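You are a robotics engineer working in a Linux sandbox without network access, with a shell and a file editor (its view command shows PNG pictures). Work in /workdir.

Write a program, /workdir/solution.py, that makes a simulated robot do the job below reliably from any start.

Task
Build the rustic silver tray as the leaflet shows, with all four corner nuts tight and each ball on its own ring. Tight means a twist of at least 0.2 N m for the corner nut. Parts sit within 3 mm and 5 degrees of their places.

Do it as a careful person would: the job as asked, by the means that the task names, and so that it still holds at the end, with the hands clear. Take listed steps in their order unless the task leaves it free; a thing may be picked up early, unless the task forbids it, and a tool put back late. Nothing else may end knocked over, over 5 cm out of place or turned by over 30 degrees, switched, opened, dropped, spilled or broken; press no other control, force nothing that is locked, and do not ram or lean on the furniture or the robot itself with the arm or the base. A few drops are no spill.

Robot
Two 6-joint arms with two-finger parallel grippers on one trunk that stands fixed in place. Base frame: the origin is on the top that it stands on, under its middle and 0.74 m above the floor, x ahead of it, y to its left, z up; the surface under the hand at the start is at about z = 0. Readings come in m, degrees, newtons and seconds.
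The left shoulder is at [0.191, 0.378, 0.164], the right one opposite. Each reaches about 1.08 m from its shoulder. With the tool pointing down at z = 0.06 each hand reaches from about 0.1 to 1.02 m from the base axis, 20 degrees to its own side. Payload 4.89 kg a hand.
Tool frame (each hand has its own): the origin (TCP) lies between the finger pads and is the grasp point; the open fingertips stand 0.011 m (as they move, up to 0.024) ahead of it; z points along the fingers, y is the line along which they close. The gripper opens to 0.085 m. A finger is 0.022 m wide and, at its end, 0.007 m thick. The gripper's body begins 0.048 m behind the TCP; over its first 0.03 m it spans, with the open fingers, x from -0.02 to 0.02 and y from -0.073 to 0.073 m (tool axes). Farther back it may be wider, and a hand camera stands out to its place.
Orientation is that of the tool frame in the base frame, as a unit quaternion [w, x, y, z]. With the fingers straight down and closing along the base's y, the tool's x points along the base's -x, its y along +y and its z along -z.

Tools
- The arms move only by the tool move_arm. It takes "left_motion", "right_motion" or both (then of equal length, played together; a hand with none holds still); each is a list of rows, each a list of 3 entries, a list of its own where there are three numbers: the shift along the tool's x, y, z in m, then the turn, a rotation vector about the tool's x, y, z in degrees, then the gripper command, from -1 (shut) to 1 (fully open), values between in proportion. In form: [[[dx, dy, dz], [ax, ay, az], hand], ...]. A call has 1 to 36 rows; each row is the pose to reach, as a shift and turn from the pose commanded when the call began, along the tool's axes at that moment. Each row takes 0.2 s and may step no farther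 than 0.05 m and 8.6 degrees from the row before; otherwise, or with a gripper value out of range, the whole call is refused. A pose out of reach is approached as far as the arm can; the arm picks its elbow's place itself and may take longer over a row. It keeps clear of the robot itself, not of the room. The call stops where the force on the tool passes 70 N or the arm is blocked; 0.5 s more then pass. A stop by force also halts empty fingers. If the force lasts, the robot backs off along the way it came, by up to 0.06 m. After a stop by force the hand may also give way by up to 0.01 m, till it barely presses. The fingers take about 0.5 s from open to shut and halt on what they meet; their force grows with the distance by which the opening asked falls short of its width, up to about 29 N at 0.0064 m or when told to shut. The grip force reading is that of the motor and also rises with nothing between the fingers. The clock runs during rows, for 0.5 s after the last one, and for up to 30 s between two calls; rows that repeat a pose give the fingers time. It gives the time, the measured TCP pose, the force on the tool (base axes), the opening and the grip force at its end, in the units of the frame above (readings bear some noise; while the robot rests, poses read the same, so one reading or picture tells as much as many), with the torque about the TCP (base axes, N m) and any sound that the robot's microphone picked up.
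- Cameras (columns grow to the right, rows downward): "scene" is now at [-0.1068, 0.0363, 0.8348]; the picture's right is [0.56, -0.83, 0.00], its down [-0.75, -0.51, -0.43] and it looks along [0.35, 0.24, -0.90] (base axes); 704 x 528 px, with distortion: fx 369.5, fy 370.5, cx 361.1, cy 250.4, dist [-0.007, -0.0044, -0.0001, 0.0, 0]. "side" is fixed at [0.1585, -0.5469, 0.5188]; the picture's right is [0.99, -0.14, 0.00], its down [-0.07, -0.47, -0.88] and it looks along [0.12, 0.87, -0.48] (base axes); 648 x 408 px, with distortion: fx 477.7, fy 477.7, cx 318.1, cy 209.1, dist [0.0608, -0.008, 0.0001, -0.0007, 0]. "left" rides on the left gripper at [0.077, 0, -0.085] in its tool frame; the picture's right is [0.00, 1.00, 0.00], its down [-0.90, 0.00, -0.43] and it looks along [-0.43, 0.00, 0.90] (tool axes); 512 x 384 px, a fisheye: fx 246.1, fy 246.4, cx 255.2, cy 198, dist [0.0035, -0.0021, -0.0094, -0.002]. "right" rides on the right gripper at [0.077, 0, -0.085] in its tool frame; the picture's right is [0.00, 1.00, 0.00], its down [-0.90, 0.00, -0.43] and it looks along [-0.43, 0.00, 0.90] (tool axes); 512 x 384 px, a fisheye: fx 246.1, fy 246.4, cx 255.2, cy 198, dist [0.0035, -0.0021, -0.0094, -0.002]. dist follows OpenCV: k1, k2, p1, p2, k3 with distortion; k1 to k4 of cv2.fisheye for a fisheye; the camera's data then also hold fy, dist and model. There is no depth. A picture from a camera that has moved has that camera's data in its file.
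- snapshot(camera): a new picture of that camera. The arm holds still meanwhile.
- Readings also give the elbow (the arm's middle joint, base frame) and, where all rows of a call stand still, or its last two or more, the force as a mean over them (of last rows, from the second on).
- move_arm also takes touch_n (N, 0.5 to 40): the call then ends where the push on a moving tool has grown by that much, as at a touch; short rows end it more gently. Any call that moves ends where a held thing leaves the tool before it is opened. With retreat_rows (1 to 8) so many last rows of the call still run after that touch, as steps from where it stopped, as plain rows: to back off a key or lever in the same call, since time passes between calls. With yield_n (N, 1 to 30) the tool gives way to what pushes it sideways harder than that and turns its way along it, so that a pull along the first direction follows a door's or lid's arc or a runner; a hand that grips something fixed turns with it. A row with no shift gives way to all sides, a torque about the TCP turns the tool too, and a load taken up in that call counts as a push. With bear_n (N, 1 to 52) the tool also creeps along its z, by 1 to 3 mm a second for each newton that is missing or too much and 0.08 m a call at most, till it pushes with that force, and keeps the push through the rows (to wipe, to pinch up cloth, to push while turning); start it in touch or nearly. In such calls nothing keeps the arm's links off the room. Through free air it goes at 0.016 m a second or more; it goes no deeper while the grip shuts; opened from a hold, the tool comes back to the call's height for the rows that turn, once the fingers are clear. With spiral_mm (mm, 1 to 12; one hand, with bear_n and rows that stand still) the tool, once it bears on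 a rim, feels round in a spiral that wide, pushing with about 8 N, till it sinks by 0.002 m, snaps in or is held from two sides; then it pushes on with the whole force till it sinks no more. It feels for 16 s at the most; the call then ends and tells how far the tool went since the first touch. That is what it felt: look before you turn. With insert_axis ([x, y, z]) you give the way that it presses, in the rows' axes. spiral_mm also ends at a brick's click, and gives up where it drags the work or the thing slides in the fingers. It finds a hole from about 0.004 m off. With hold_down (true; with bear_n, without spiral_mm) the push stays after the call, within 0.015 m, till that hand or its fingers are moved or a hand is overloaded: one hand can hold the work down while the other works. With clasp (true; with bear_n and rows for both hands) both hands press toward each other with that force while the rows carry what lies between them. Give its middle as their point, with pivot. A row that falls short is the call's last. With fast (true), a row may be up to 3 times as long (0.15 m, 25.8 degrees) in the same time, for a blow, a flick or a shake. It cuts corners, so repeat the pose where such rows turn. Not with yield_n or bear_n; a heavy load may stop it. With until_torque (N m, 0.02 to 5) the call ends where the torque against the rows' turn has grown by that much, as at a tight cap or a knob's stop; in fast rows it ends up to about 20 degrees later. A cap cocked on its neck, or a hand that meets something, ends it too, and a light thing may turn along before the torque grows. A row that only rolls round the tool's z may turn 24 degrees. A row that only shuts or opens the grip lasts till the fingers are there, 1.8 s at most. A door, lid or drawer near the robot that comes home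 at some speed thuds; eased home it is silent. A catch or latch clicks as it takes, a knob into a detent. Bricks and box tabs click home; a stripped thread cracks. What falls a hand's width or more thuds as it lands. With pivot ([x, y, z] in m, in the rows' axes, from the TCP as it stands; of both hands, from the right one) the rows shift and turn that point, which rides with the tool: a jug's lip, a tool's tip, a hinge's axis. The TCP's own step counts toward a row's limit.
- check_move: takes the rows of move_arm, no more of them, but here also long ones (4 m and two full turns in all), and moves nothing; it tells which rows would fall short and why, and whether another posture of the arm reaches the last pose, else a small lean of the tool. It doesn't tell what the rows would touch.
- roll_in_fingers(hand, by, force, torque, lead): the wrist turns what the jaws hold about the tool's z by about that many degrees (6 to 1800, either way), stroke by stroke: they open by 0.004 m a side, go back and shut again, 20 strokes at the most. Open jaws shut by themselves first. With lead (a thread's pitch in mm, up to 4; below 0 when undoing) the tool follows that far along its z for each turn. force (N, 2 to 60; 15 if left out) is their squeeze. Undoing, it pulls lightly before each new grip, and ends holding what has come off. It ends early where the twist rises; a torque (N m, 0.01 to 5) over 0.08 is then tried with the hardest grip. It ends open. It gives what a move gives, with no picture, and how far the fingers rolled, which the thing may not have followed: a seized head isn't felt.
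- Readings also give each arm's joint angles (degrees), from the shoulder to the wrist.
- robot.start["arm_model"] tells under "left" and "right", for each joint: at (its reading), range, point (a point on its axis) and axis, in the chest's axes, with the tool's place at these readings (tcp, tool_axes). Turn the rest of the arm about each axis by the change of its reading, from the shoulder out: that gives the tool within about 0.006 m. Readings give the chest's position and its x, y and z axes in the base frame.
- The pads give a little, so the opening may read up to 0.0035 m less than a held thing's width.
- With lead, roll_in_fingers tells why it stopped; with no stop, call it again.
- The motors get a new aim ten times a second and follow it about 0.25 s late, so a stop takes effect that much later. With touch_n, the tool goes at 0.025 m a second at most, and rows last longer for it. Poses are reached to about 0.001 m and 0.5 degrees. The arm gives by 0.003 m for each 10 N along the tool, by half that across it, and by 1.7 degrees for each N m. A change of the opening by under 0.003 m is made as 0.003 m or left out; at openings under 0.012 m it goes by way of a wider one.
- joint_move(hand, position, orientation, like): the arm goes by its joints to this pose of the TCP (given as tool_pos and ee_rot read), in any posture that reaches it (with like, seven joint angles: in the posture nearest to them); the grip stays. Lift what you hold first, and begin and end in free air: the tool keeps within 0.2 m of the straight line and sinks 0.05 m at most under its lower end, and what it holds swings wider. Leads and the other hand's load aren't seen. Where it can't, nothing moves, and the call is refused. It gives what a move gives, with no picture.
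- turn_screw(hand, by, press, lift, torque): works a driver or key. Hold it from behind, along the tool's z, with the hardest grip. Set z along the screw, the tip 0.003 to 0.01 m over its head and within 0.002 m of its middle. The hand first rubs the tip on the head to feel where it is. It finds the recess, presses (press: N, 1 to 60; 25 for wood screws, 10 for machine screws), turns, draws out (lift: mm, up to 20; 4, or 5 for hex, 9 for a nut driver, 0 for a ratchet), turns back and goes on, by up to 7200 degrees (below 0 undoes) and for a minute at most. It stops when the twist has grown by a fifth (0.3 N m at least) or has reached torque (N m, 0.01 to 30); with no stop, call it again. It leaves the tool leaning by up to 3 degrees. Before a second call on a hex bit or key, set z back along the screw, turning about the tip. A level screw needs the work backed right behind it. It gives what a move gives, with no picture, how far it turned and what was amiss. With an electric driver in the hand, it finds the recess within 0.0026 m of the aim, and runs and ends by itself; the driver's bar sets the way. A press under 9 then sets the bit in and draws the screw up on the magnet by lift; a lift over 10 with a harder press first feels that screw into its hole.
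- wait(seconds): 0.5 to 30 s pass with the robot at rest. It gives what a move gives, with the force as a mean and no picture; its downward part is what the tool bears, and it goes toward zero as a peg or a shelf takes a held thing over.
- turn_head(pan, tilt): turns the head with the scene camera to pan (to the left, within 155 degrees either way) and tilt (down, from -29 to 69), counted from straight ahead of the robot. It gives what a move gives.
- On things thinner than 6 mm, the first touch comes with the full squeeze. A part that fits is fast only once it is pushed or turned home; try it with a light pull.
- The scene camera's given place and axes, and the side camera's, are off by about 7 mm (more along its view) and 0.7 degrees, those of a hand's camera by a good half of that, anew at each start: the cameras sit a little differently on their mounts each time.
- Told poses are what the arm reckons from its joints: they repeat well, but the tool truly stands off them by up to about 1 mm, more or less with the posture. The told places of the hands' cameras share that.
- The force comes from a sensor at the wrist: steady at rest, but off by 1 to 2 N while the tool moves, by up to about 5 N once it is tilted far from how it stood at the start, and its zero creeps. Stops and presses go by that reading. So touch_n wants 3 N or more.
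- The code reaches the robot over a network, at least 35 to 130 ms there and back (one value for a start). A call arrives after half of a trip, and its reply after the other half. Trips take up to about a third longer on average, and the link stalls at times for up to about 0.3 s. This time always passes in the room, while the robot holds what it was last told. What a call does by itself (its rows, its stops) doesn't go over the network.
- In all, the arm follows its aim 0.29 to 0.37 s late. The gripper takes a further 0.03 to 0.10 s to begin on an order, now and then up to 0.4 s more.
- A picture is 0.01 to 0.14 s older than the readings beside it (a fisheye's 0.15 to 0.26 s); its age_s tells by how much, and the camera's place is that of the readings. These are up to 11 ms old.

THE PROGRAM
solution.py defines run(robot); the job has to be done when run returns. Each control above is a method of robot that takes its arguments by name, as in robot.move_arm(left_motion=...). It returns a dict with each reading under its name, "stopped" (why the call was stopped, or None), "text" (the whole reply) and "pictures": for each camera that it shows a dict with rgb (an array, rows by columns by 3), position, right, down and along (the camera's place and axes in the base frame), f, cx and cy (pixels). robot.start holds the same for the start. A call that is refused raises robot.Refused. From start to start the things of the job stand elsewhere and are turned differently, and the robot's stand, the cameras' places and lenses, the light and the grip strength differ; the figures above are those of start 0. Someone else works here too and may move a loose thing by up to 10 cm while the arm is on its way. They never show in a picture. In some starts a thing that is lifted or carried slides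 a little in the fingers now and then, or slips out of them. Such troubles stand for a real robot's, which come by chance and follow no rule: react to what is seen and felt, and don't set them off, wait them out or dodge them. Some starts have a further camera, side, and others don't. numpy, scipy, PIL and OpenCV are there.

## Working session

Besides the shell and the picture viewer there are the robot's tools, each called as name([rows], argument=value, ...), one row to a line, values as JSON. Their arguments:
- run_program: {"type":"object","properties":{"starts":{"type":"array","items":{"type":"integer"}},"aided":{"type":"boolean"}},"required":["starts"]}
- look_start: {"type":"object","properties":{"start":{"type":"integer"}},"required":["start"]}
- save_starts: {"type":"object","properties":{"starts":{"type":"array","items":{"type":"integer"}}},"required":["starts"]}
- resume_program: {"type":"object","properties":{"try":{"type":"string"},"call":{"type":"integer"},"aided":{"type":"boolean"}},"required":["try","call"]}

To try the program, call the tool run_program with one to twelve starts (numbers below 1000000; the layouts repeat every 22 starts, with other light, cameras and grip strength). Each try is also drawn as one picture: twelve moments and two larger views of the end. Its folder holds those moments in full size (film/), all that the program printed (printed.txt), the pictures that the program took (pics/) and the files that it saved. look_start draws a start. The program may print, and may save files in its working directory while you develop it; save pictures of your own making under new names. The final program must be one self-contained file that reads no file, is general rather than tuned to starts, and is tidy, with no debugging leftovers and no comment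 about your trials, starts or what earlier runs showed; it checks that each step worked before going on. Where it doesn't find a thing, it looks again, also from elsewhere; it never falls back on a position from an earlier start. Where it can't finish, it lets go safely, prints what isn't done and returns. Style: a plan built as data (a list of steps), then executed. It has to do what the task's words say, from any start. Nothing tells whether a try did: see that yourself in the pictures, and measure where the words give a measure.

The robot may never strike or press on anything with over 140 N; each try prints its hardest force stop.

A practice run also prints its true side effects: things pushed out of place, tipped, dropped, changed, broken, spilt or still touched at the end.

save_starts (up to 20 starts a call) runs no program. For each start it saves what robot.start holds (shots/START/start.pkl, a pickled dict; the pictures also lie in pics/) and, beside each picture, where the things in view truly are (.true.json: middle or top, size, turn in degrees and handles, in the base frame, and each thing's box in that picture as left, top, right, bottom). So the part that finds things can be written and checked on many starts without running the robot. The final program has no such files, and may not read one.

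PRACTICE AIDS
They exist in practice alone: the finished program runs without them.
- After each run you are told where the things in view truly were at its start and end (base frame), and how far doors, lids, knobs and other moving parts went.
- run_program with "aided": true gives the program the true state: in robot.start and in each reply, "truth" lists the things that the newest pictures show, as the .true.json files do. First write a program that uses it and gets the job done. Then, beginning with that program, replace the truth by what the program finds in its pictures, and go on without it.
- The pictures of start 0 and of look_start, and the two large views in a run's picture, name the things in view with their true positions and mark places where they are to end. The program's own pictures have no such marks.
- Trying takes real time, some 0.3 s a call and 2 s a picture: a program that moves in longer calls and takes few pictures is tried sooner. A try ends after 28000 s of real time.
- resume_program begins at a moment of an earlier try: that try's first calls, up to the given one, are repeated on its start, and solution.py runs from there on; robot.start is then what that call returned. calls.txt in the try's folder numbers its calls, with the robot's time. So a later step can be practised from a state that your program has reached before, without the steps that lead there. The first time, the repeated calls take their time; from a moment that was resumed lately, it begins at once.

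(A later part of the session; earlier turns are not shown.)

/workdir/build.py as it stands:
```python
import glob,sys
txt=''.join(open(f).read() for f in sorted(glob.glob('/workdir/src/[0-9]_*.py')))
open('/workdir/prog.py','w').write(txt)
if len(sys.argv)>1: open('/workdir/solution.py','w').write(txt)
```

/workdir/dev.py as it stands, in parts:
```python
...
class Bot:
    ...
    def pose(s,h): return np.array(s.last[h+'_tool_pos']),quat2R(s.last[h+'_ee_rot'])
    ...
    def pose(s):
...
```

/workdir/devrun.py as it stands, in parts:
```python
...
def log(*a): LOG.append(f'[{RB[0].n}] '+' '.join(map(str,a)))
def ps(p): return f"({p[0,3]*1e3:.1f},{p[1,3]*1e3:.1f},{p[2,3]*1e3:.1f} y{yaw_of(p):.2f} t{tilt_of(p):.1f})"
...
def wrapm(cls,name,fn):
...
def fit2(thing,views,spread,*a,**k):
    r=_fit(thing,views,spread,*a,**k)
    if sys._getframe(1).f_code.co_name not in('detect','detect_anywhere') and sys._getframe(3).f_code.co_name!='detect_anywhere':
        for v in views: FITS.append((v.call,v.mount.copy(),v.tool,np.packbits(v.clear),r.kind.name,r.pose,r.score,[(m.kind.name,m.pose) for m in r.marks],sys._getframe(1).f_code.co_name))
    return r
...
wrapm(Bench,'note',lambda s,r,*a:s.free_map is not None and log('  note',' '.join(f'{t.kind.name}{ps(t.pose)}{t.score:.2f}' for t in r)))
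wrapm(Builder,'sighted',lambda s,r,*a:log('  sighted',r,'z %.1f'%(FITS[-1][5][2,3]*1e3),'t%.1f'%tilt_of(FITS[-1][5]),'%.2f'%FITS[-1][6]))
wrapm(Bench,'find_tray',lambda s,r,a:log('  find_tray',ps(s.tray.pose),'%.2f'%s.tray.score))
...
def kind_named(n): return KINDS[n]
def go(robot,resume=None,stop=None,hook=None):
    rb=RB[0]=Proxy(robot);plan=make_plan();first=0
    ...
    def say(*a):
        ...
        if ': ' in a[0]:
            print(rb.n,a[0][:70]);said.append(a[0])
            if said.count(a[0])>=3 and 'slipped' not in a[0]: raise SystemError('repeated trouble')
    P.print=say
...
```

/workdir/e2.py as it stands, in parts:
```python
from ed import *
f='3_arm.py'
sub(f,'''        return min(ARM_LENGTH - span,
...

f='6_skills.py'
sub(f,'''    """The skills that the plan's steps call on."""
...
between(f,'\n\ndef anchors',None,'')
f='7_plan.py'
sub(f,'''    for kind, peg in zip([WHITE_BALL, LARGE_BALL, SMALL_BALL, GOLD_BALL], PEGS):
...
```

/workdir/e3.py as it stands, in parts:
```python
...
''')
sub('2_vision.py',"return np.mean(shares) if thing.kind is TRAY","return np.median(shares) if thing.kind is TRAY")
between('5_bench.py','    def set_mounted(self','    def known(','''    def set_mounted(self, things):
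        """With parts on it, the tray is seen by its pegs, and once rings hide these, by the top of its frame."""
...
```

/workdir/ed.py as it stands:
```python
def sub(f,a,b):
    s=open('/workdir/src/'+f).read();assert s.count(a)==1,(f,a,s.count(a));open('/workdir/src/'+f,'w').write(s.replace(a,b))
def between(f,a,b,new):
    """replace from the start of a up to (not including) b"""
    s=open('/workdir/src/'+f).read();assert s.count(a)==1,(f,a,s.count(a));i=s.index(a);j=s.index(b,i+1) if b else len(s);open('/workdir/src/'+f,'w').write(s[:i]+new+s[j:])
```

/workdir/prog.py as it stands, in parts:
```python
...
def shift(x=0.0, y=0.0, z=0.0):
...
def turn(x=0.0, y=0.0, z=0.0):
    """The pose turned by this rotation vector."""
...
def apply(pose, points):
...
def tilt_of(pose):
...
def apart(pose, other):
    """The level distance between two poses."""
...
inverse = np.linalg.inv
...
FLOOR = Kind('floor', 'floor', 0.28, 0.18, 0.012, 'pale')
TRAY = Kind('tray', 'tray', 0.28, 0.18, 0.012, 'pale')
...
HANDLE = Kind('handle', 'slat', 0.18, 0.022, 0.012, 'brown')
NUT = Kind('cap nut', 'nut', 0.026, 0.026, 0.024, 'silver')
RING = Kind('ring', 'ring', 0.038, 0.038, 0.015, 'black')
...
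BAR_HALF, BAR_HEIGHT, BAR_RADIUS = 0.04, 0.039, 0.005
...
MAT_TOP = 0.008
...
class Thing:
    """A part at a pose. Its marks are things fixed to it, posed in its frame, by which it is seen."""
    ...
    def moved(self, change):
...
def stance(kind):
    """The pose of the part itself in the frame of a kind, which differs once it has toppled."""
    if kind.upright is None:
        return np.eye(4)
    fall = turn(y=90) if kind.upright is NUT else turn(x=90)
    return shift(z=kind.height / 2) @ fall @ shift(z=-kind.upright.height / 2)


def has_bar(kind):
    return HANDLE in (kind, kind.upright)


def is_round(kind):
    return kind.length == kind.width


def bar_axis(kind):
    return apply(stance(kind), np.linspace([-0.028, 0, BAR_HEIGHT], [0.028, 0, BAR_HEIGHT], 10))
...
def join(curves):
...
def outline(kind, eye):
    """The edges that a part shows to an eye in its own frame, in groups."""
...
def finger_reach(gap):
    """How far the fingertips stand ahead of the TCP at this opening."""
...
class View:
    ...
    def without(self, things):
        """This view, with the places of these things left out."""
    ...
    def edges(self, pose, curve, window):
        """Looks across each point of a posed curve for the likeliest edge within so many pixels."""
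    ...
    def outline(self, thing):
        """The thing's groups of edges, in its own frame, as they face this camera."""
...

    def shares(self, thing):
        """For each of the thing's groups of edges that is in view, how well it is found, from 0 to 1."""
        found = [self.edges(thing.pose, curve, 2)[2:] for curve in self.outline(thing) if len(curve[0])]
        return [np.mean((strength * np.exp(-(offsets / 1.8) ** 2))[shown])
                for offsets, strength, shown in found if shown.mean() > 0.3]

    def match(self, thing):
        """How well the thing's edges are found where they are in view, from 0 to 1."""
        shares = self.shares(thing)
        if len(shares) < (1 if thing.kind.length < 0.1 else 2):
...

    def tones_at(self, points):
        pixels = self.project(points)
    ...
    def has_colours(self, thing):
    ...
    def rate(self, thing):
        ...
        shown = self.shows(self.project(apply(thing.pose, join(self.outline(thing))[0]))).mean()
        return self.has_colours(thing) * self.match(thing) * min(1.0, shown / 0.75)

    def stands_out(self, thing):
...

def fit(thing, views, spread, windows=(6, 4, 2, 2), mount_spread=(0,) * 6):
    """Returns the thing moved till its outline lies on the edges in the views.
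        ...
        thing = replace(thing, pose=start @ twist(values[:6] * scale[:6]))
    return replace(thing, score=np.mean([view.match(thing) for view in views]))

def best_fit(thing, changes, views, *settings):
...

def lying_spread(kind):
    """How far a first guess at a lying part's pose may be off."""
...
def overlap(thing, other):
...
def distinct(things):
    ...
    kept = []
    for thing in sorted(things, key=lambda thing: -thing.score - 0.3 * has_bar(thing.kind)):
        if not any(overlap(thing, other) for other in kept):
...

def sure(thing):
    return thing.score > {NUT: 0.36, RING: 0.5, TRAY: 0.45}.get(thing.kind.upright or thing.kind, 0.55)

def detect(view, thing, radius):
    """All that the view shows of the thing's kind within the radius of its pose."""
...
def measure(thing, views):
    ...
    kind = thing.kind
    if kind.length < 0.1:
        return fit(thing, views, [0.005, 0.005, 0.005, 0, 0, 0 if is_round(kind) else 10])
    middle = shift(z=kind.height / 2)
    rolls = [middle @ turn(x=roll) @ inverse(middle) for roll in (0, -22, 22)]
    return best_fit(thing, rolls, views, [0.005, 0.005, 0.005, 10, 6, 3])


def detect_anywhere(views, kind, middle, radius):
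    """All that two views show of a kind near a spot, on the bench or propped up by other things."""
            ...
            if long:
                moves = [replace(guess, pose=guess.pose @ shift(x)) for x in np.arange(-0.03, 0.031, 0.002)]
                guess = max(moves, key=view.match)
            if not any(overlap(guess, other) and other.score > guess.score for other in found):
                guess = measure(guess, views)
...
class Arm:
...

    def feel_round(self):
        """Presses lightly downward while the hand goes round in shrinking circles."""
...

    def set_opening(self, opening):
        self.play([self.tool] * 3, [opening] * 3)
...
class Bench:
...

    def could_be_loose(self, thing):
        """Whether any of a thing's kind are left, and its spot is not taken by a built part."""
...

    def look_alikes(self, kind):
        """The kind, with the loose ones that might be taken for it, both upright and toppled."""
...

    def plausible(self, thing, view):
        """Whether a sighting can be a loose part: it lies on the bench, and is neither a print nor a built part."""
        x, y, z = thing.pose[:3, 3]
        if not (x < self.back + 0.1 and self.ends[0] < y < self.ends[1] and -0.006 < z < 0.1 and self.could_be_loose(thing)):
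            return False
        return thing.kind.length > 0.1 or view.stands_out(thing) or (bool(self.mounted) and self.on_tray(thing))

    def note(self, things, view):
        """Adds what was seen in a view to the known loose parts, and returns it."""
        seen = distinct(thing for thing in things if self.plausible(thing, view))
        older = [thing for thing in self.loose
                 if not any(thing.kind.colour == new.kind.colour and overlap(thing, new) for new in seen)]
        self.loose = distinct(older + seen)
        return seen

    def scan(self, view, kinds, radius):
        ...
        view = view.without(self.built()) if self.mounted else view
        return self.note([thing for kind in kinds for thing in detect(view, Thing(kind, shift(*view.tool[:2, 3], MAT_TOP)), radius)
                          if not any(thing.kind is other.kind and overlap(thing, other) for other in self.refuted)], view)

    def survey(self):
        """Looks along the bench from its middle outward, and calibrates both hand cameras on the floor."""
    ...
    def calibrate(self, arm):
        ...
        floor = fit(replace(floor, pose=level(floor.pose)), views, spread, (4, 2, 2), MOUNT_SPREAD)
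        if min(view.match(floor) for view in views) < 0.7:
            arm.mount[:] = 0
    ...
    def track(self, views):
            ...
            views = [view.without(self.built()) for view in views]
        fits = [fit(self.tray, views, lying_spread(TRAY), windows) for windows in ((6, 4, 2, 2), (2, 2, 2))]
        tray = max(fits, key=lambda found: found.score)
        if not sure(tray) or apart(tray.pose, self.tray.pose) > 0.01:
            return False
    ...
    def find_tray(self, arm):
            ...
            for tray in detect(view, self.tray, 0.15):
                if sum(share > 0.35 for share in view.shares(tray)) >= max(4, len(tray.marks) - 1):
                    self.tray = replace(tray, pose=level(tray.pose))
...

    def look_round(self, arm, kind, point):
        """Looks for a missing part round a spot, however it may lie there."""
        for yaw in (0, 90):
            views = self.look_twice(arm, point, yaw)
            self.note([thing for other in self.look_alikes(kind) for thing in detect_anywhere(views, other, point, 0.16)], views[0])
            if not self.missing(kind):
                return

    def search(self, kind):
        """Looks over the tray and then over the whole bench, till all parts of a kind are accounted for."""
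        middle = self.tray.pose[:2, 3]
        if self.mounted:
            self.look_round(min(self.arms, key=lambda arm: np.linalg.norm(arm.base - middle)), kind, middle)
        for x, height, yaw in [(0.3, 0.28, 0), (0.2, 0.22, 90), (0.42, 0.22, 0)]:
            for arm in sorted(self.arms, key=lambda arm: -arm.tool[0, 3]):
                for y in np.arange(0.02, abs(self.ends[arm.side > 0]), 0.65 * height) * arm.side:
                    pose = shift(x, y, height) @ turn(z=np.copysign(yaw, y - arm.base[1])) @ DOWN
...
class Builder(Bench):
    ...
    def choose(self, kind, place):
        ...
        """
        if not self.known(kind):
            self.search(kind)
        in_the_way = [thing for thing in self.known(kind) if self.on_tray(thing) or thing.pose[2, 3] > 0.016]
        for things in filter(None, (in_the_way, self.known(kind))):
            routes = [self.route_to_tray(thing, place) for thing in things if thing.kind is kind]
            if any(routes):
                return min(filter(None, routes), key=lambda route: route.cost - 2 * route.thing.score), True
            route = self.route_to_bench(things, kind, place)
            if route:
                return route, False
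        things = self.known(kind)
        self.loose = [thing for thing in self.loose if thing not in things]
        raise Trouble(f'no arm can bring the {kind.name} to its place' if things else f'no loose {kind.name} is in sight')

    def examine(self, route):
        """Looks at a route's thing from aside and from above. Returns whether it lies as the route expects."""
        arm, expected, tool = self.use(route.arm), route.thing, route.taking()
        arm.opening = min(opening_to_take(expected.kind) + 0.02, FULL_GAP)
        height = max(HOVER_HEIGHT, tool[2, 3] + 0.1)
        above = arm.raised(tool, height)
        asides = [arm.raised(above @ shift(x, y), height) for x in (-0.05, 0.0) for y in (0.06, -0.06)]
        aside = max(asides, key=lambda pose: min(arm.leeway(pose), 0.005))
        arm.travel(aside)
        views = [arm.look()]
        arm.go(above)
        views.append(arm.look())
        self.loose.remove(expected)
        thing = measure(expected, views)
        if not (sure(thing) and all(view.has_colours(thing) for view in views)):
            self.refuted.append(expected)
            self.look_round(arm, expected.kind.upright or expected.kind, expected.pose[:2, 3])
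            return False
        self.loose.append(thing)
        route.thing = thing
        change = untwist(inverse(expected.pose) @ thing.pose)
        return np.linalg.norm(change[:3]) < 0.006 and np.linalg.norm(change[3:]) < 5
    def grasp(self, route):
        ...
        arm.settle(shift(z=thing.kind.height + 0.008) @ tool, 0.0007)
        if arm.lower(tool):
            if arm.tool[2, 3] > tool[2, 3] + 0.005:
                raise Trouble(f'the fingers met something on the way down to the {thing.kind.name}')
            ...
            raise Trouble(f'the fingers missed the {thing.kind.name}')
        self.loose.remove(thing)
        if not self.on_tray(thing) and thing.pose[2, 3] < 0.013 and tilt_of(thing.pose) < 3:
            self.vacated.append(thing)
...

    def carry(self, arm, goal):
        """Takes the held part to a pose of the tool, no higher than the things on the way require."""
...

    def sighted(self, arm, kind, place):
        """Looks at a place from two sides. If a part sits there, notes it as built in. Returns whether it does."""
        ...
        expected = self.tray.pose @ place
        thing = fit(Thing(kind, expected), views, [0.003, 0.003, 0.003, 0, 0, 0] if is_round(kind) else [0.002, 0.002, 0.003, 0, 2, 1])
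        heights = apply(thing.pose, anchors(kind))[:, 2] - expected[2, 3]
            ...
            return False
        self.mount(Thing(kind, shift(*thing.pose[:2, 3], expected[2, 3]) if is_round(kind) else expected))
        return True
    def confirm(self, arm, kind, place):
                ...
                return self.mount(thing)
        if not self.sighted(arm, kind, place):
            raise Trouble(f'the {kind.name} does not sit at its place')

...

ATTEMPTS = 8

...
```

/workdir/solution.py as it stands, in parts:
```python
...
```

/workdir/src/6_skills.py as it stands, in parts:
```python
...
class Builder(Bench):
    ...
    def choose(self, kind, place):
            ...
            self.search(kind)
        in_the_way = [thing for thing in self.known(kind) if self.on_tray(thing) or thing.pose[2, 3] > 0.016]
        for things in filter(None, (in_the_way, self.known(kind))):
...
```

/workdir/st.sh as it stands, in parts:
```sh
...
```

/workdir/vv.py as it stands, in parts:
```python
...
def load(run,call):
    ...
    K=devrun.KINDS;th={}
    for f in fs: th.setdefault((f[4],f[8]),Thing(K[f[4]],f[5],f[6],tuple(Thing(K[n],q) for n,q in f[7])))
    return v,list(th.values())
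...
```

View /workdir/v/m1.png

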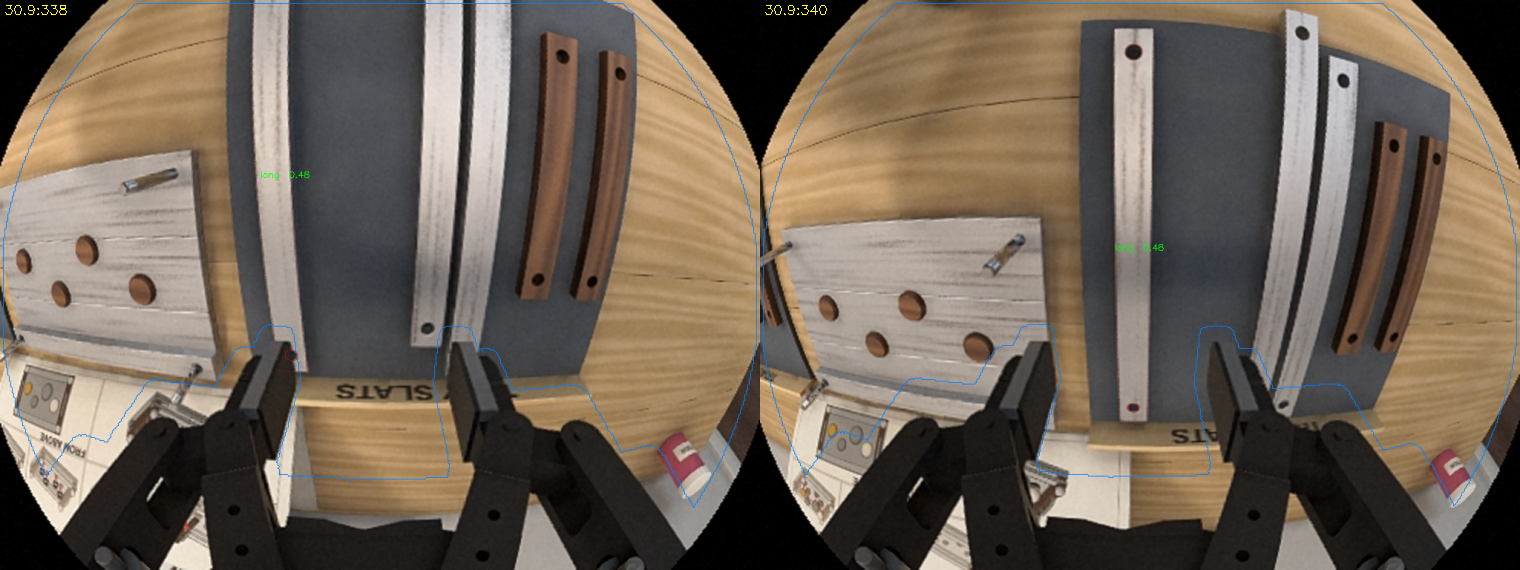

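```bash
cd /workdir; cp -r src src_v2; python3 - <<'E'
from ed import *
V='2_vision.py';B='5_bench.py';S='6_skills.py'
between(V,"    def shares(self, thing):","    def tones_at",'''    def shares(self, thing):
        """For each of the thing's groups of edges, how well it is found, from 0 to 1; nan if it is out of view."""
        shares = []
        for curve in self.outline(thing):
            offsets, strength, shown = self.edges(thing.pose, curve, 2)[2:] if len(curve[0]) else np.zeros((3, 1))
            shares.append(np.mean((strength * np.exp(-(offsets / 1.8) ** 2))[shown]) if shown.mean() > 0.3 else np.nan)
        return np.array(shares)

''')
sub(V,"self.has_colours(thing) * self.match(thing) *","self.has_colours(thing) * match(thing, [self]) *")
sub(V,"def fit(thing, views, spread, windows",'''def match(thing, views):
    """How well the thing's edges are found where the views show them, from 0 to 1."""
    groups = np.transpose([view.shares(thing) for view in views])
    shares = [np.nanmean(group) for group in groups if not np.isnan(group).all()]
    if len(shares) < (1 if thing.kind.length < 0.1 else 2):
        return 0.0
    return np.median(shares) if thing.kind is TRAY else (np.mean(shares) + min(shares)) / 2


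def fit(thing, views, spread, windows''')
sub(V,"score=np.mean([view.match(thing) for view in views]))","score=match(thing, views))")
sub(V,"def lying_spread(kind):",'''def refit(thing, views, spread):
    """The better of a fit that keeps to the nearest edges and one that looks farther afield."""
    return max((fit(thing, views, spread, windows) for windows in ((2, 2, 2), (6, 4, 2, 2))), key=lambda found: found.score)


def moved_lengthwise(thing, views, reach):
    """A long thing, shifted along its length to where it matches best."""
    moves = (replace(thing, pose=thing.pose @ shift(x)) for x in np.arange(-reach, reach + 0.001, 0.002))
    return max(moves, key=lambda moved: match(moved, views))


def lying_spread(kind):''')
sub(V,"key=lambda thing: -thing.score - 0.3 * has_bar(thing.kind)):","key=lambda thing: -thing.score - 0.3 * (has_bar(thing.kind) or thing.kind.shape == 'ball')):")
between(V,"def sure(thing):","def detect(view",'''def sure(thing, allowance=0.0):
    """Whether a thing matches well enough; less will do where it is expected anyway."""
    least = {NUT: 0.36, RING: 0.5, TRAY: 0.45}.get(thing.kind.upright or thing.kind, 0.55)
    return thing.score > max(least - allowance, 0.36)


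''')
between(V,"    if kind.length < 0.1:\n        return fit(thing, views, [0.005","def detect_anywhere",'''    if kind.length < 0.1:
        return refit(thing, views, [0.005, 0.005, 0.005, 0, 0, 0 if is_round(kind) else 10])
    middle, spread = shift(z=kind.height / 2), [0.005, 0.005, 0.005, 10, 6, 3]
    rolls = [middle @ turn(x=roll) @ inverse(middle) for roll in (0, -22, 22)]
    return max(best_fit(thing, rolls, views, spread), fit(thing, views, spread, (2, 2, 2)), key=lambda found: found.score)


''')
between(V,"                moves = [replace(guess","            if not any(overlap(guess","                guess = moved_lengthwise(guess, [view], 0.03)\n")

# bench
sub(B,"if min(view.match(floor) for view in views) < 0.7:","if min(match(floor, [view]) for view in views) < 0.7:")
between(B,"        fits = [fit(self.tray, views","        if not sure(tray)","        tray = refit(self.tray, views, lying_spread(TRAY))\n")
sub(B,"if sum(share > 0.35 for share in view.shares(tray)) >=","if np.sum(view.shares(tray) > 0.35) >=")
between(B,"    def could_be_loose","    def look_alikes",'''    def solids(self, things):
        """These things, with the floor's boards and all that is built on them."""
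        boards = (self.tray.pose @ shift(z=FLOOR.height / 2), [FLOOR.length / 2, FLOOR.width / 2, FLOOR.height / 2], 0.0)
        return Obstacles(self.built() + things, [boards])

    def could_be_loose(self, thing):
        """Whether any of a thing's kind are left, and its spot is not taken by the tray."""
        taken = self.solids([]).distance(apply(thing.pose, spine(thing.kind))) < 0.002
        return self.wanted(thing.kind.upright or thing.kind) > 0 and not taken

''')
between(B,"    def plausible","    def note",'''    def plausible(self, thing, view):
        """Whether a sighting can be a loose part, and is no print, no glint in mid-air and no known illusion."""
        x, y, z = thing.pose[:3, 3]
        on_bench = x < self.back + 0.1 and self.ends[0] < y < self.ends[1] and -0.006 < z < 0.1
        refutals = sum(thing.kind is other.kind and overlap(thing, other) for other in self.refuted)
        if not on_bench or refutals > 1 or not self.could_be_loose(thing):
            return False
        if thing.kind.length > 0.1:
            return True
        bearers = self.solids([other for other in self.loose if other.kind.length > 0.1 or other.kind is RING])
        rests = z < 0.018 or bearers.distance(thing.pose[None, :3, 3]) < 0.006
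        return rests and (view.stands_out(thing) or (bool(self.mounted) and self.on_tray(thing)))

''')
between(B,"        return self.note([thing for kind in kinds for thing in detect(view","    def survey",'''        middle = shift(*view.tool[:2, 3], MAT_TOP)
        return self.note([thing for kind in kinds for thing in detect(view, Thing(kind, middle), radius)], view)

''')
between(B,"    def look_round","    def search",'''    def look_round(self, arm, kind, point):
        """Looks for a missing part round a spot, however it may lie there, and for its neighbours."""
        for yaw in (0, 90):
            views = self.look_twice(arm, point, yaw)
            self.scan(views[0], [other for other in KIT if self.wanted(other) and other not in self.look_alikes(kind)], 0.16)
            self.note([thing for other in self.look_alikes(kind) for thing in detect_anywhere(views, other, point, 0.16)], views[0])
            if not self.missing(kind):
                return

    def refute(self, arm, thing):
        """Forgets a thing that has proved not to lie as it was seen, and looks round for it."""
        self.loose.remove(thing)
        self.refuted.append(thing)
        self.look_round(arm, thing.kind.upright or thing.kind, thing.pose[:2, 3])

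''')

# skills
between(S,"        self.loose.remove(expected)\n","        route.thing = thing\n",'''        thing = measure(expected, views)
        if not (sure(thing, 0.12) and any(view.has_colours(thing) for view in views)):
            self.refute(arm, expected)
            return False
        self.loose[self.loose.index(expected)] = thing
''')
between(S,"        if arm.lower(tool):\n            if arm.tool[2, 3] > tool[2, 3] + 0.005:","        self.loose.remove(thing)\n        if not self.on_tray",'''        touched = arm.lower(tool)
        if arm.tool[2, 3] < tool[2, 3] + 0.005:
            if touched:
                arm.go(shift(z=0.001) @ arm.tool)
            arm.set_opening(0.0)
        if abs(arm.gap - thing.kind.width) > 0.004:
            self.free_hand(arm)
            self.refute(arm, thing)
            raise Trouble(f'the fingers missed the {thing.kind.name}')
''')
between(S,"        if kind.upright is None:\n            if not thing.score:","    def carry(",'''        if kind.upright is None:
            if not thing.score:
                if kind.shape == 'slat' and refit(thing, [view], [0.004, 0.001, 0, 0, 0, 0]).score < 0.5:
                    thing = moved_lengthwise(thing, [view], 0.1)
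                thing = fit(thing, [view], [0.003, 0.001, 0, 0, 0, 0 if is_round(kind) else 0.2])
            slid = fit(thing, [view], [0.004, 0, 0.004 * is_round(kind), 0, 0, 0], (10, 6, 4, 2, 2))
            if np.linalg.norm(slid.pose[:3, 3] - thing.pose[:3, 3]) > 0.0015 and slid.score > match(thing, [view]) + 0.08:
                thing = slid
        askew = apart(thing.pose, arm.load().pose) > 0.015
        arm.held = thing.moved(inverse(view.tool))
        if askew:
            raise Trouble(f'the {kind.name} lies far off its place in the fingers')
        return view.without([thing])

''')
sub(S,"    def sighted(self, arm, kind, place):","    def sighted(self, arm, kind, place, least=0.5):")
between(S,"        thing = fit(Thing(kind, expected), views,","        self.mount(Thing(kind, shift(*thing.pose[:2, 3], expected",'''        spread = [0.003, 0.003, 0.003, 0, 0, 0] if is_round(kind) else [0.002, 0.002, 0.003, 0, 2, 1]
        thing = refit(Thing(kind, expected), views, spread)
        heights = apply(thing.pose, anchors(kind))[:, 2] - expected[2, 3]
        seen = thing.score > (0.28 if kind is HANDLE else least) and any(view.has_colours(thing) for view in views)
        if not seen or misfit(thing, expected) > (0.0035 if kind is RING else 0.006) or abs(heights).max() > 0.004:
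            return False
''')
sub(S,"        if not self.sighted(arm, kind, place):\n            raise Trouble(f'the {kind.name} does not sit","        if not self.sighted(arm, kind, place, 0.35):\n            raise Trouble(f'the {kind.name} does not sit")
between(S,"        things = self.known(kind)\n        self.loose = [thing for thing in self.loose if thing not in things]","    def examine",'''        if not self.known(kind):
            raise Trouble(f'no loose {kind.name} is in sight')
        self.make_room(self.known(kind))
        raise Trouble(f'no arm can take the {kind.name} as it lies')

    def make_room(self, things):
        """Presses the fingertips on one of these things and draws it away from its neighbours.

        They are all forgotten, so that they are looked for afresh.
        """
        options = []
        for thing in (thing for thing in things if thing.kind.shape != 'ball'):
            obstacles, gap = self.obstacles(thing, signs=True), 2.6 * BAR_RADIUS * (thing.kind is HANDLE)
            moves = [shift(*turn(z=angle)[:2, 0] * way) for angle in range(0, 360, 30) for way in (0.008, 0.016, 0.024)]
            rooms = [min(obstacles.distance(apply(move @ thing.pose, spine(thing.kind))), thing.kind.width / 2 + 0.02)
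                     - 0.1 * np.linalg.norm(move[:2, 3]) for move in moves]
            move = moves[np.argmax(rooms)]
            for arm, spin, lean in itertools.product(self.arms, spins(thing.kind), (0, 20, -20)):
                tips = thing.pose @ spin @ shift(z=thing.kind.height + 0.011 * abs(np.sin(np.radians(lean))))
                tool = tips @ turn(y=180 + lean) @ shift(z=-finger_reach(gap))
                cost = sum(strain(arm, pose, gap, obstacles) for pose in (tool, move @ tool)) + 0.1 * abs(lean)
                options.append((cost - 500 * max(rooms), arm, tool, gap, move, thing))
        cost, arm, tool, gap, move, thing = min(options, key=lambda option: option[0], default=[np.inf] * 6)
        self.loose = [other for other in self.loose if other not in things]
        if cost < np.inf:
            self.use(arm).opening = gap
            arm.travel(shift(z=0.015) @ tool)
            if arm.lower(shift(z=-0.006) @ tool, 3):
                arm.bear_down([arm.tool] * 2 + line(arm.tool, move @ arm.tool, 0.004))
            self.look_round(arm, thing.kind.upright or thing.kind, thing.pose[:2, 3])

''')
between('3_arm.py',"    def feel_round(self):","    def set_opening",'''    def bear_down(self, path):
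        """Presses lightly downward while the hand moves through these poses."""
        self.play(path, bear_n=4, insert_axis=(-self.tool[2, :3]).tolist())

    def feel_round(self):
        """Bears down while the hand goes round in shrinking circles."""
        radii = np.linspace(0.0025, 0, 24)
        self.bear_down([shift(*turn(z=60 * k)[:2, 0] * radius) @ self.tool for k, radius in enumerate(radii)])

''')
sub('7_plan.py',"ATTEMPTS = 8","ATTEMPTS = 12")
E
python3 build.py; grep -n "\.match(" prog.py ev*.py sim1.py | head -20; cat ev3.py; cat ev4.py; cat sim1.py
```

```text
"""collect sighted view pairs -> cases.pkl ; each: run, calls, views, tray pose, kind, step"""
import pickle,re,glob,sys
from off import *
import devrun
from vv import picfile
def cases(runs):
    out=[]
    for run in runs:
        F=pickle.load(open(run+'/fits.pkl','rb'));L=open(run+'/log.txt').read()
        steps=[(int(a),int(b)) for a,b in re.findall(r'\[(\d+)\] == step (\d+)',L)]
        sn=[int(l.split()[0]) for l in open(run+'/calls.txt') if 'snapshot' in l];fs=pics(run[5:]);pf=dict(zip(sn[::-1],fs[::-1]))
        tray=None;i=0;seen={}
        while i<len(F):
            f=F[i]
            if f[4] in('tray','floor') and f[6]>.45: tray=f[5]
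            if f[8]=='sighted':
                st=[b for a,b in steps if a<f[0]][-1]
                seen[st]=seen.get(st,0)+1
                if seen[st]<=2: out.append(dict(run=run,step=st,tray=tray,kind=f[4],pose=f[5],score=f[6],views=[(pf[g[0]],g[2],g[1]) for g in F[i:i+2]],call=f[0]))
                i+=1
            i+=1
    return out
def views(c): return [View(loadpic(f),t,.085,m.copy()) for f,t,m in c['views']]
if __name__=='__main__':
    C=cases(sorted(glob.glob('runs/028_*')));pickle.dump(C,open('cases.pkl','wb'));print(len(C))
    import collections;print(collections.Counter((c['step'],c['kind']) for c in C))
from ev3 import *
C=pickle.load(open('cases.pkl','rb'));plan=make_plan()
def groups(v,t):
    o=[]
    for curve in v.outline(t):
        _,_,offsets,strength,shown=v.edges(t.pose,curve,2)
        o.append(np.mean((strength*np.exp(-(offsets/1.8)**2))[shown]) if shown.mean()>.3 else np.nan)
    return np.array(o)
def ev(c,V,st):
    kind,place=plan[st].arguments;e=c['tray']@place
    t=fit(Thing(kind,e),V,[0.003, 0.003, 0.003, 0, 0, 0] if is_round(kind) else [0.002, 0.002, 0.003, 0, 2, 1])
    h=apply(t.pose, anchors(kind))[:, 2]-e[2,3]
    return '%-10s sc %.2f mis %.1f h %.1f col %d '%(kind.name[:10],t.score,misfit(t,e)*1e3,abs(h).max()*1e3,sum(v.has_colours(t) for v in V))+' '.join(str(groups(v,t)) for v in V)
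if __name__=='__main__':
  for c in C:
    st=c['step']
    if st not in eval(sys.argv[1]): continue
    V=views(c)
    print(c['run'][5:],c['call'],st,'POS',ev(c,V,st))
    for k in eval(sys.argv[2]): print('      NEG',ev(c,V,k))
"""offline: survey cache + plan feasibility"""
import sys,pickle,os,time
from off import *
import devrun
from devrun import ps
class FR:
    start={**pickle.load(open('shots/16/start.pkl','rb')),'arm_model':{'left':{'point':[[.06,.42]]},'right':{'point':[[.06,-.42]]}}};n=0
devrun.RB[0]=FR
def bench(r):
    b=Builder(FR);fs=pics(r[5:]);views=[v for v in map(mkview,fs) if v.tool[2,3]>.27]
    c=r+'/cache.pkl'
    if not os.path.exists(c):
        fl=[f for v in views for f in detect(v,Thing(FLOOR,shift(*v.tool[:2,3]),marks=BARE_PEGS),.2)]
        b.tray=distinct(fl)[0];seen=[]
        for v in views: seen+=b.scan(v,KIT,.23)
        ends=[abs(t.pose[0,0])*.14+t.pose[0,3] for t in seen if t.kind is LONG_SLAT];b.back=np.median(ends)+.012
        seen=distinct(t for t in seen if t.pose[0,3]<b.back+.01)
        b.loose=[t for k,n in KIT.items() for t in [t for t in seen if t.kind is k][:n]]
        pickle.dump((b.tray,b.back,b.loose),open(c,'wb'))
    b.tray,b.back,b.loose=pickle.load(open(c,'rb'));b.map_bench(views);b.overviews=views;return b
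if __name__=='__main__':
  ims=[]
  for r in sorted(glob.glob('runs/008_*')):
    if len(sys.argv)>1 and r.split('start')[1] not in sys.argv[1:]: continue
    b=bench(r);t0=time.time();path=b.floor_path();t1=time.time()-t0
    print(r[9:],'back %.3f'%b.back,np.round(b.ends,2),len(b.loose),ps(path[0]),'->',ps(path[-1]),len(path),'strain %.1f'%b.post_strain(path[-1]),'room %.3f min %.3f'%(b.margin(FLOOR,path[-1]),b.margin(FLOOR,np.array(path[1:] or path)).min()),'%.1fs'%t1)
    b.tray=replace(b.tray,pose=path[-1]);out=[]
    for st in make_plan()[2:22]:
        k,pl=st.arguments;t0=time.time()
        if not any(t.kind is k for t in b.loose): out.append('none');continue
        try: ro,direct=b.choose(k,pl)
        except Trouble: out.append('FAIL');continue
        s=ro.arm.hand[0]+'%.1f'%ro.cost
        b.loose.remove(ro.thing);b.vacated.append(ro.thing)
        if not direct:
            ro=b.route_to_tray(Thing(k,ro.goal),pl);s+='>'+ro.arm.hand[0]+'%.1f'%ro.cost
        if k is NUT:
            f,l=stroke_range(ro.arm,ro.goal@ro.grip,b.obstacles());s+=f'({l-f},{time.time()-t0:.0f}s)'
        out.append(s);b.mount(Thing(k,b.tray.pose@pl))
    print('   ',' '.join(out),flush=True)
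```

```bash
cd /workdir; python3 - <<'E'
from ed import *
S='6_skills.py'
between(S,"        in_the_way = [thing","    def make_room",'''        if not self.known(kind):
            raise Trouble(f'no loose {kind.name} is in sight')
        things = [thing for thing in self.known(kind) if self.on_tray(thing) or thing.pose[2, 3] > 0.016] or self.known(kind)
        routes = [self.route_to_tray(thing, place) for thing in things if thing.kind is kind]
        if any(routes):
            return min(filter(None, routes), key=lambda route: route.cost - 2 * route.thing.score), True
        route = self.route_to_bench(things, kind, place)
        if route is None:
            self.make_room(things)
            raise Trouble(f'no arm can take the {kind.name} as it lies')
        return route, False

''')
sub(S,"        self.loose = [other for other in self.loose if other not in things]\n","        self.loose = [other for other in self.loose if other not in things]\n        self.refuted += things\n")
sub(S,"            self.free_hand(arm)\n            self.refute(arm, thing)\n","            arm.mishaps.append(tool)\n            self.free_hand(arm)\n            self.refute(arm, thing)\n")
s=open('devrun.py').read()
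s=s.replace("def go(robot,resume=None,stop=None,hook=None):",'''def near(p,r=.2):
    return '; '.join('%s(%.0f,%.0f,%.0f y%s t%s)'%(t.get('name','')[:12],*np.array(t['centre'])*1e3,t.get('turn'),t.get('tilt')) for t in (RB[0].truth or []) if 'centre' in t and np.linalg.norm(np.array(t['centre'][:2])-p)<r and (t.get('tilt') or 0)>3)
wrapm(Bench,'look_round',lambda s,r,a,k,p:log('  looked round',k.name,np.round(p*1e3),'missing',s.missing(k),'TILTED',near(p,.3)))
wrapm(Bench,'search',lambda s,r,k:log('  searched',k.name,'missing',s.missing(k)))
wrapm(Builder,'make_room',lambda s,r,t:log('  made room',[x.kind.name+ps(x.pose) for x in t]))
def saboteur(robot,odds):
    import zlib
    rng=np.random.default_rng(zlib.crc32(robot.start['pictures']['left']['rgb'].tobytes())+odds.get('seed',0));st={'held':False,'n':-1}
    old=Arm.follow
    def follow(a,path):
        if a.held is None: st['held']=False;return old(a,path)
        if not st['held'] or sys._getframe(2).f_code.co_name=='grasp':
            st['held']=True;st['n']=rng.choice(3,p=odds.get('when',[.35,.55,.1])) if rng.random()<odds.get(a.held.kind.shape,0) else -1
        st['n']-=1
        if st['n']!=-1 or sys._getframe(2).f_code.co_name=='screw': return old(a,path)
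        k=rng.integers(len(path));path=(path+[path[-1]]*2)[:k+3]
        a.play(path,[0.0]*(k+1)+[a.held.kind.width+.012]*2);a.set_opening(0.0);log('  SABOTAGE',a.held.kind.name,ps(a.load().pose))
        raise Trouble('slipped (sabotage)')
    Arm.follow=follow
def go(robot,resume=None,stop=None,hook=None,sabotage=None):
    if sabotage: saboteur(robot,sabotage)''')
s=s.replace("said.count(a[0])>=3","said.count(a[0])>=4")
s=s.replace("            print(rb.n,a[0][:70]);said","            'sabotage' in a[0] or print(rb.n,a[0][:70]);said")
s=s.replace("if sys._getframe(1).f_code.co_name not in('detect','detect_anywhere') and sys._getframe(3).f_code.co_name!='detect_anywhere':","who=[sys._getframe(i).f_code.co_name for i in range(1,7)]\n    if not {'detect','detect_anywhere'}&set(who):")
s=s.replace("for m in r.marks],sys._getframe(1).f_code.co_name))","for m in r.marks],next(w for w in who if w not in('refit','<genexpr>','<listcomp>','best_fit'))))")
s=s.replace("wrapm(Builder,'sighted',lambda s,r,*a:log('  sighted',r,'z %.1f'%(FITS[-1][5][2,3]*1e3),'t%.1f'%tilt_of(FITS[-1][5]),'%.2f'%FITS[-1][6]))",
"def bestf(): return max(FITS[-4:],key=lambda f:f[6])\nwrapm(Builder,'sighted',lambda s,r,*a:log('  sighted',r,'z %.1f'%(bestf()[5][2,3]*1e3),'t%.1f'%tilt_of(bestf()[5]),'%.2f'%bestf()[6]))")
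open('devrun.py','w').write(s)
s=open('vv.py').read()
s=s.replace("for f in fs: th.setdefault(","for f in sorted(fs,key=lambda f:-f[6]): th.setdefault(");open('vv.py','w').write(s)
E
grep -n "say(" -A5 devrun.py | head -20; python3 build.py; python3 sim1.py 0 9 2>&1 | tail; python3 - <<'E'
import json,glob
f=glob.glob('/workdir/shots/3/*right*.true.json')+glob.glob('/workdir/shots/3/*/*right*.true.json');print(f);print(str(json.load(open(f[0])))[:600])
E
```

```text
103:    def say(*a):
104-        log('##',*a)
105-        if ': ' in a[0]:
106-            'sabotage' in a[0] or print(rb.n,a[0][:70]);said.append(a[0])
107-            if said.count(a[0])>=4 and 'slipped' not in a[0]: raise SystemError('repeated trouble')
108-    P.print=say
['/workdir/shots/3/pics/000_right.true.json']
{'time_s': 0.0, 'things': [{'name': 'plank floor', 'centre': [0.308, -0.23, 0.035], 'size': [0.28, 0.18, 0.07], 'yaw': -159.0, 'tilt': 0, 'foot_top_z': [0.0, 0.071], 'box': [479, 139, 523, 269]}, {'name': 'long slat', 'centre': [0.368, -0.02, 0.014], 'size': [0.28, 0.022, 0.012], 'yaw': 0.0, 'tilt': 0, 'foot_top_z': [0.008, 0.02], 'box': [509, 226, 525, 257]}, {'name': 'long slat', 'centre': [0.368, 0.026, 0.014], 'size': [0.28, 0.022, 0.012], 'yaw': 0.0, 'tilt': 0, 'foot_top_z': [0.008, 0.02], 'box': [514, 229, 526, 256]}, {'name': 'long slat', 'centre': [0.368, 0.072, 0.014], 'size': [0.28, 
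```

```bash
cd /workdir; sed -i "s/t.get('turn'),t.get('tilt')) for t in (RB/t.get('yaw'),t.get('tilt')) for t in (RB/" devrun.py; ls runs | tr '\n' ' '; du -sh runs; df -h . | tail -1; python3 -m pyflakes prog.py 2>&1 | head
```

```text
002_start0 003_start0 004_start0 005_start0 006_start0 008_start10 008_start14 008_start15 008_start16 008_start17 008_start18 008_start28 008_start3 008_start7 008_start8 009_start16 010_start16 011_start16 012_start5 013_start16 014_start16 015_start16 016_start16 017_start16 018_start16 019_start16 020_start16 021_start16 022_start7 023_start3 023_start7 024_start0 024_start10 024_start17 024_start3 024_start7 024_start8 025_start17 025_start22 025_start23 025_start25 025_start26 025_start3 025_start39 025_start61 026_start7 027_start17 028_start0 028_start10 028_start17 028_start23 028_start3 028_start61 028_start7 028_start8 029_start17 030_start1 030_start10 030_start11 030_start17 030_start2 030_start4 030_start6 030_start61 030_start7 030_start9 031_start9 4.6G	runs
/dev/vda        252G  6.1G   76G   8% /
python3.13: No module named pyflakes
```

```bash
cd /workdir; timeout 500 python3 sim1.py 10 7 2>&1 | tail; ./st.sh "sabotage={'slat':.2,'toppled':.0,'nut':.3,'ring':.3}"
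```

```text
start10 back 0.516 [-0.89  0.62] 20 (290.8,-223.0,-2.7 y-17.24 t0.0) -> (370.8,-213.0,-2.7 y-75.74 t0.0) 10 strain 0.1 room 0.019 min 0.007 0.6s
    r1.7 r1.5 r1.0 r1.9 r2.0 r1.2 r4.8 r2.5 r3.5(100,1s) r3.6(100,1s) r4.1(100,1s) r5.0>r3.7(100,1s) r1.8 r1.6 r1.1 r3.1 r1.8 r1.4 r1.2 r1.6
start7 back 0.425 [-0.5  1. ] 19 (251.5,333.0,-4.2 y-90.28 t0.0) -> (341.5,313.0,-4.2 y-90.28 t0.0) 10 strain 5.0 room 0.013 min 0.013 0.6s
    l2.1 l2.0 l1.2 l0.8 l2.4 l1.5 l2.9 l3.4 l3.3(100,2s) l3.4(100,1s) r4.7(100,1s) none l1.5 l1.2 l1.0 l2.8 l1.3 l1.2 l1.1 l1.6
```

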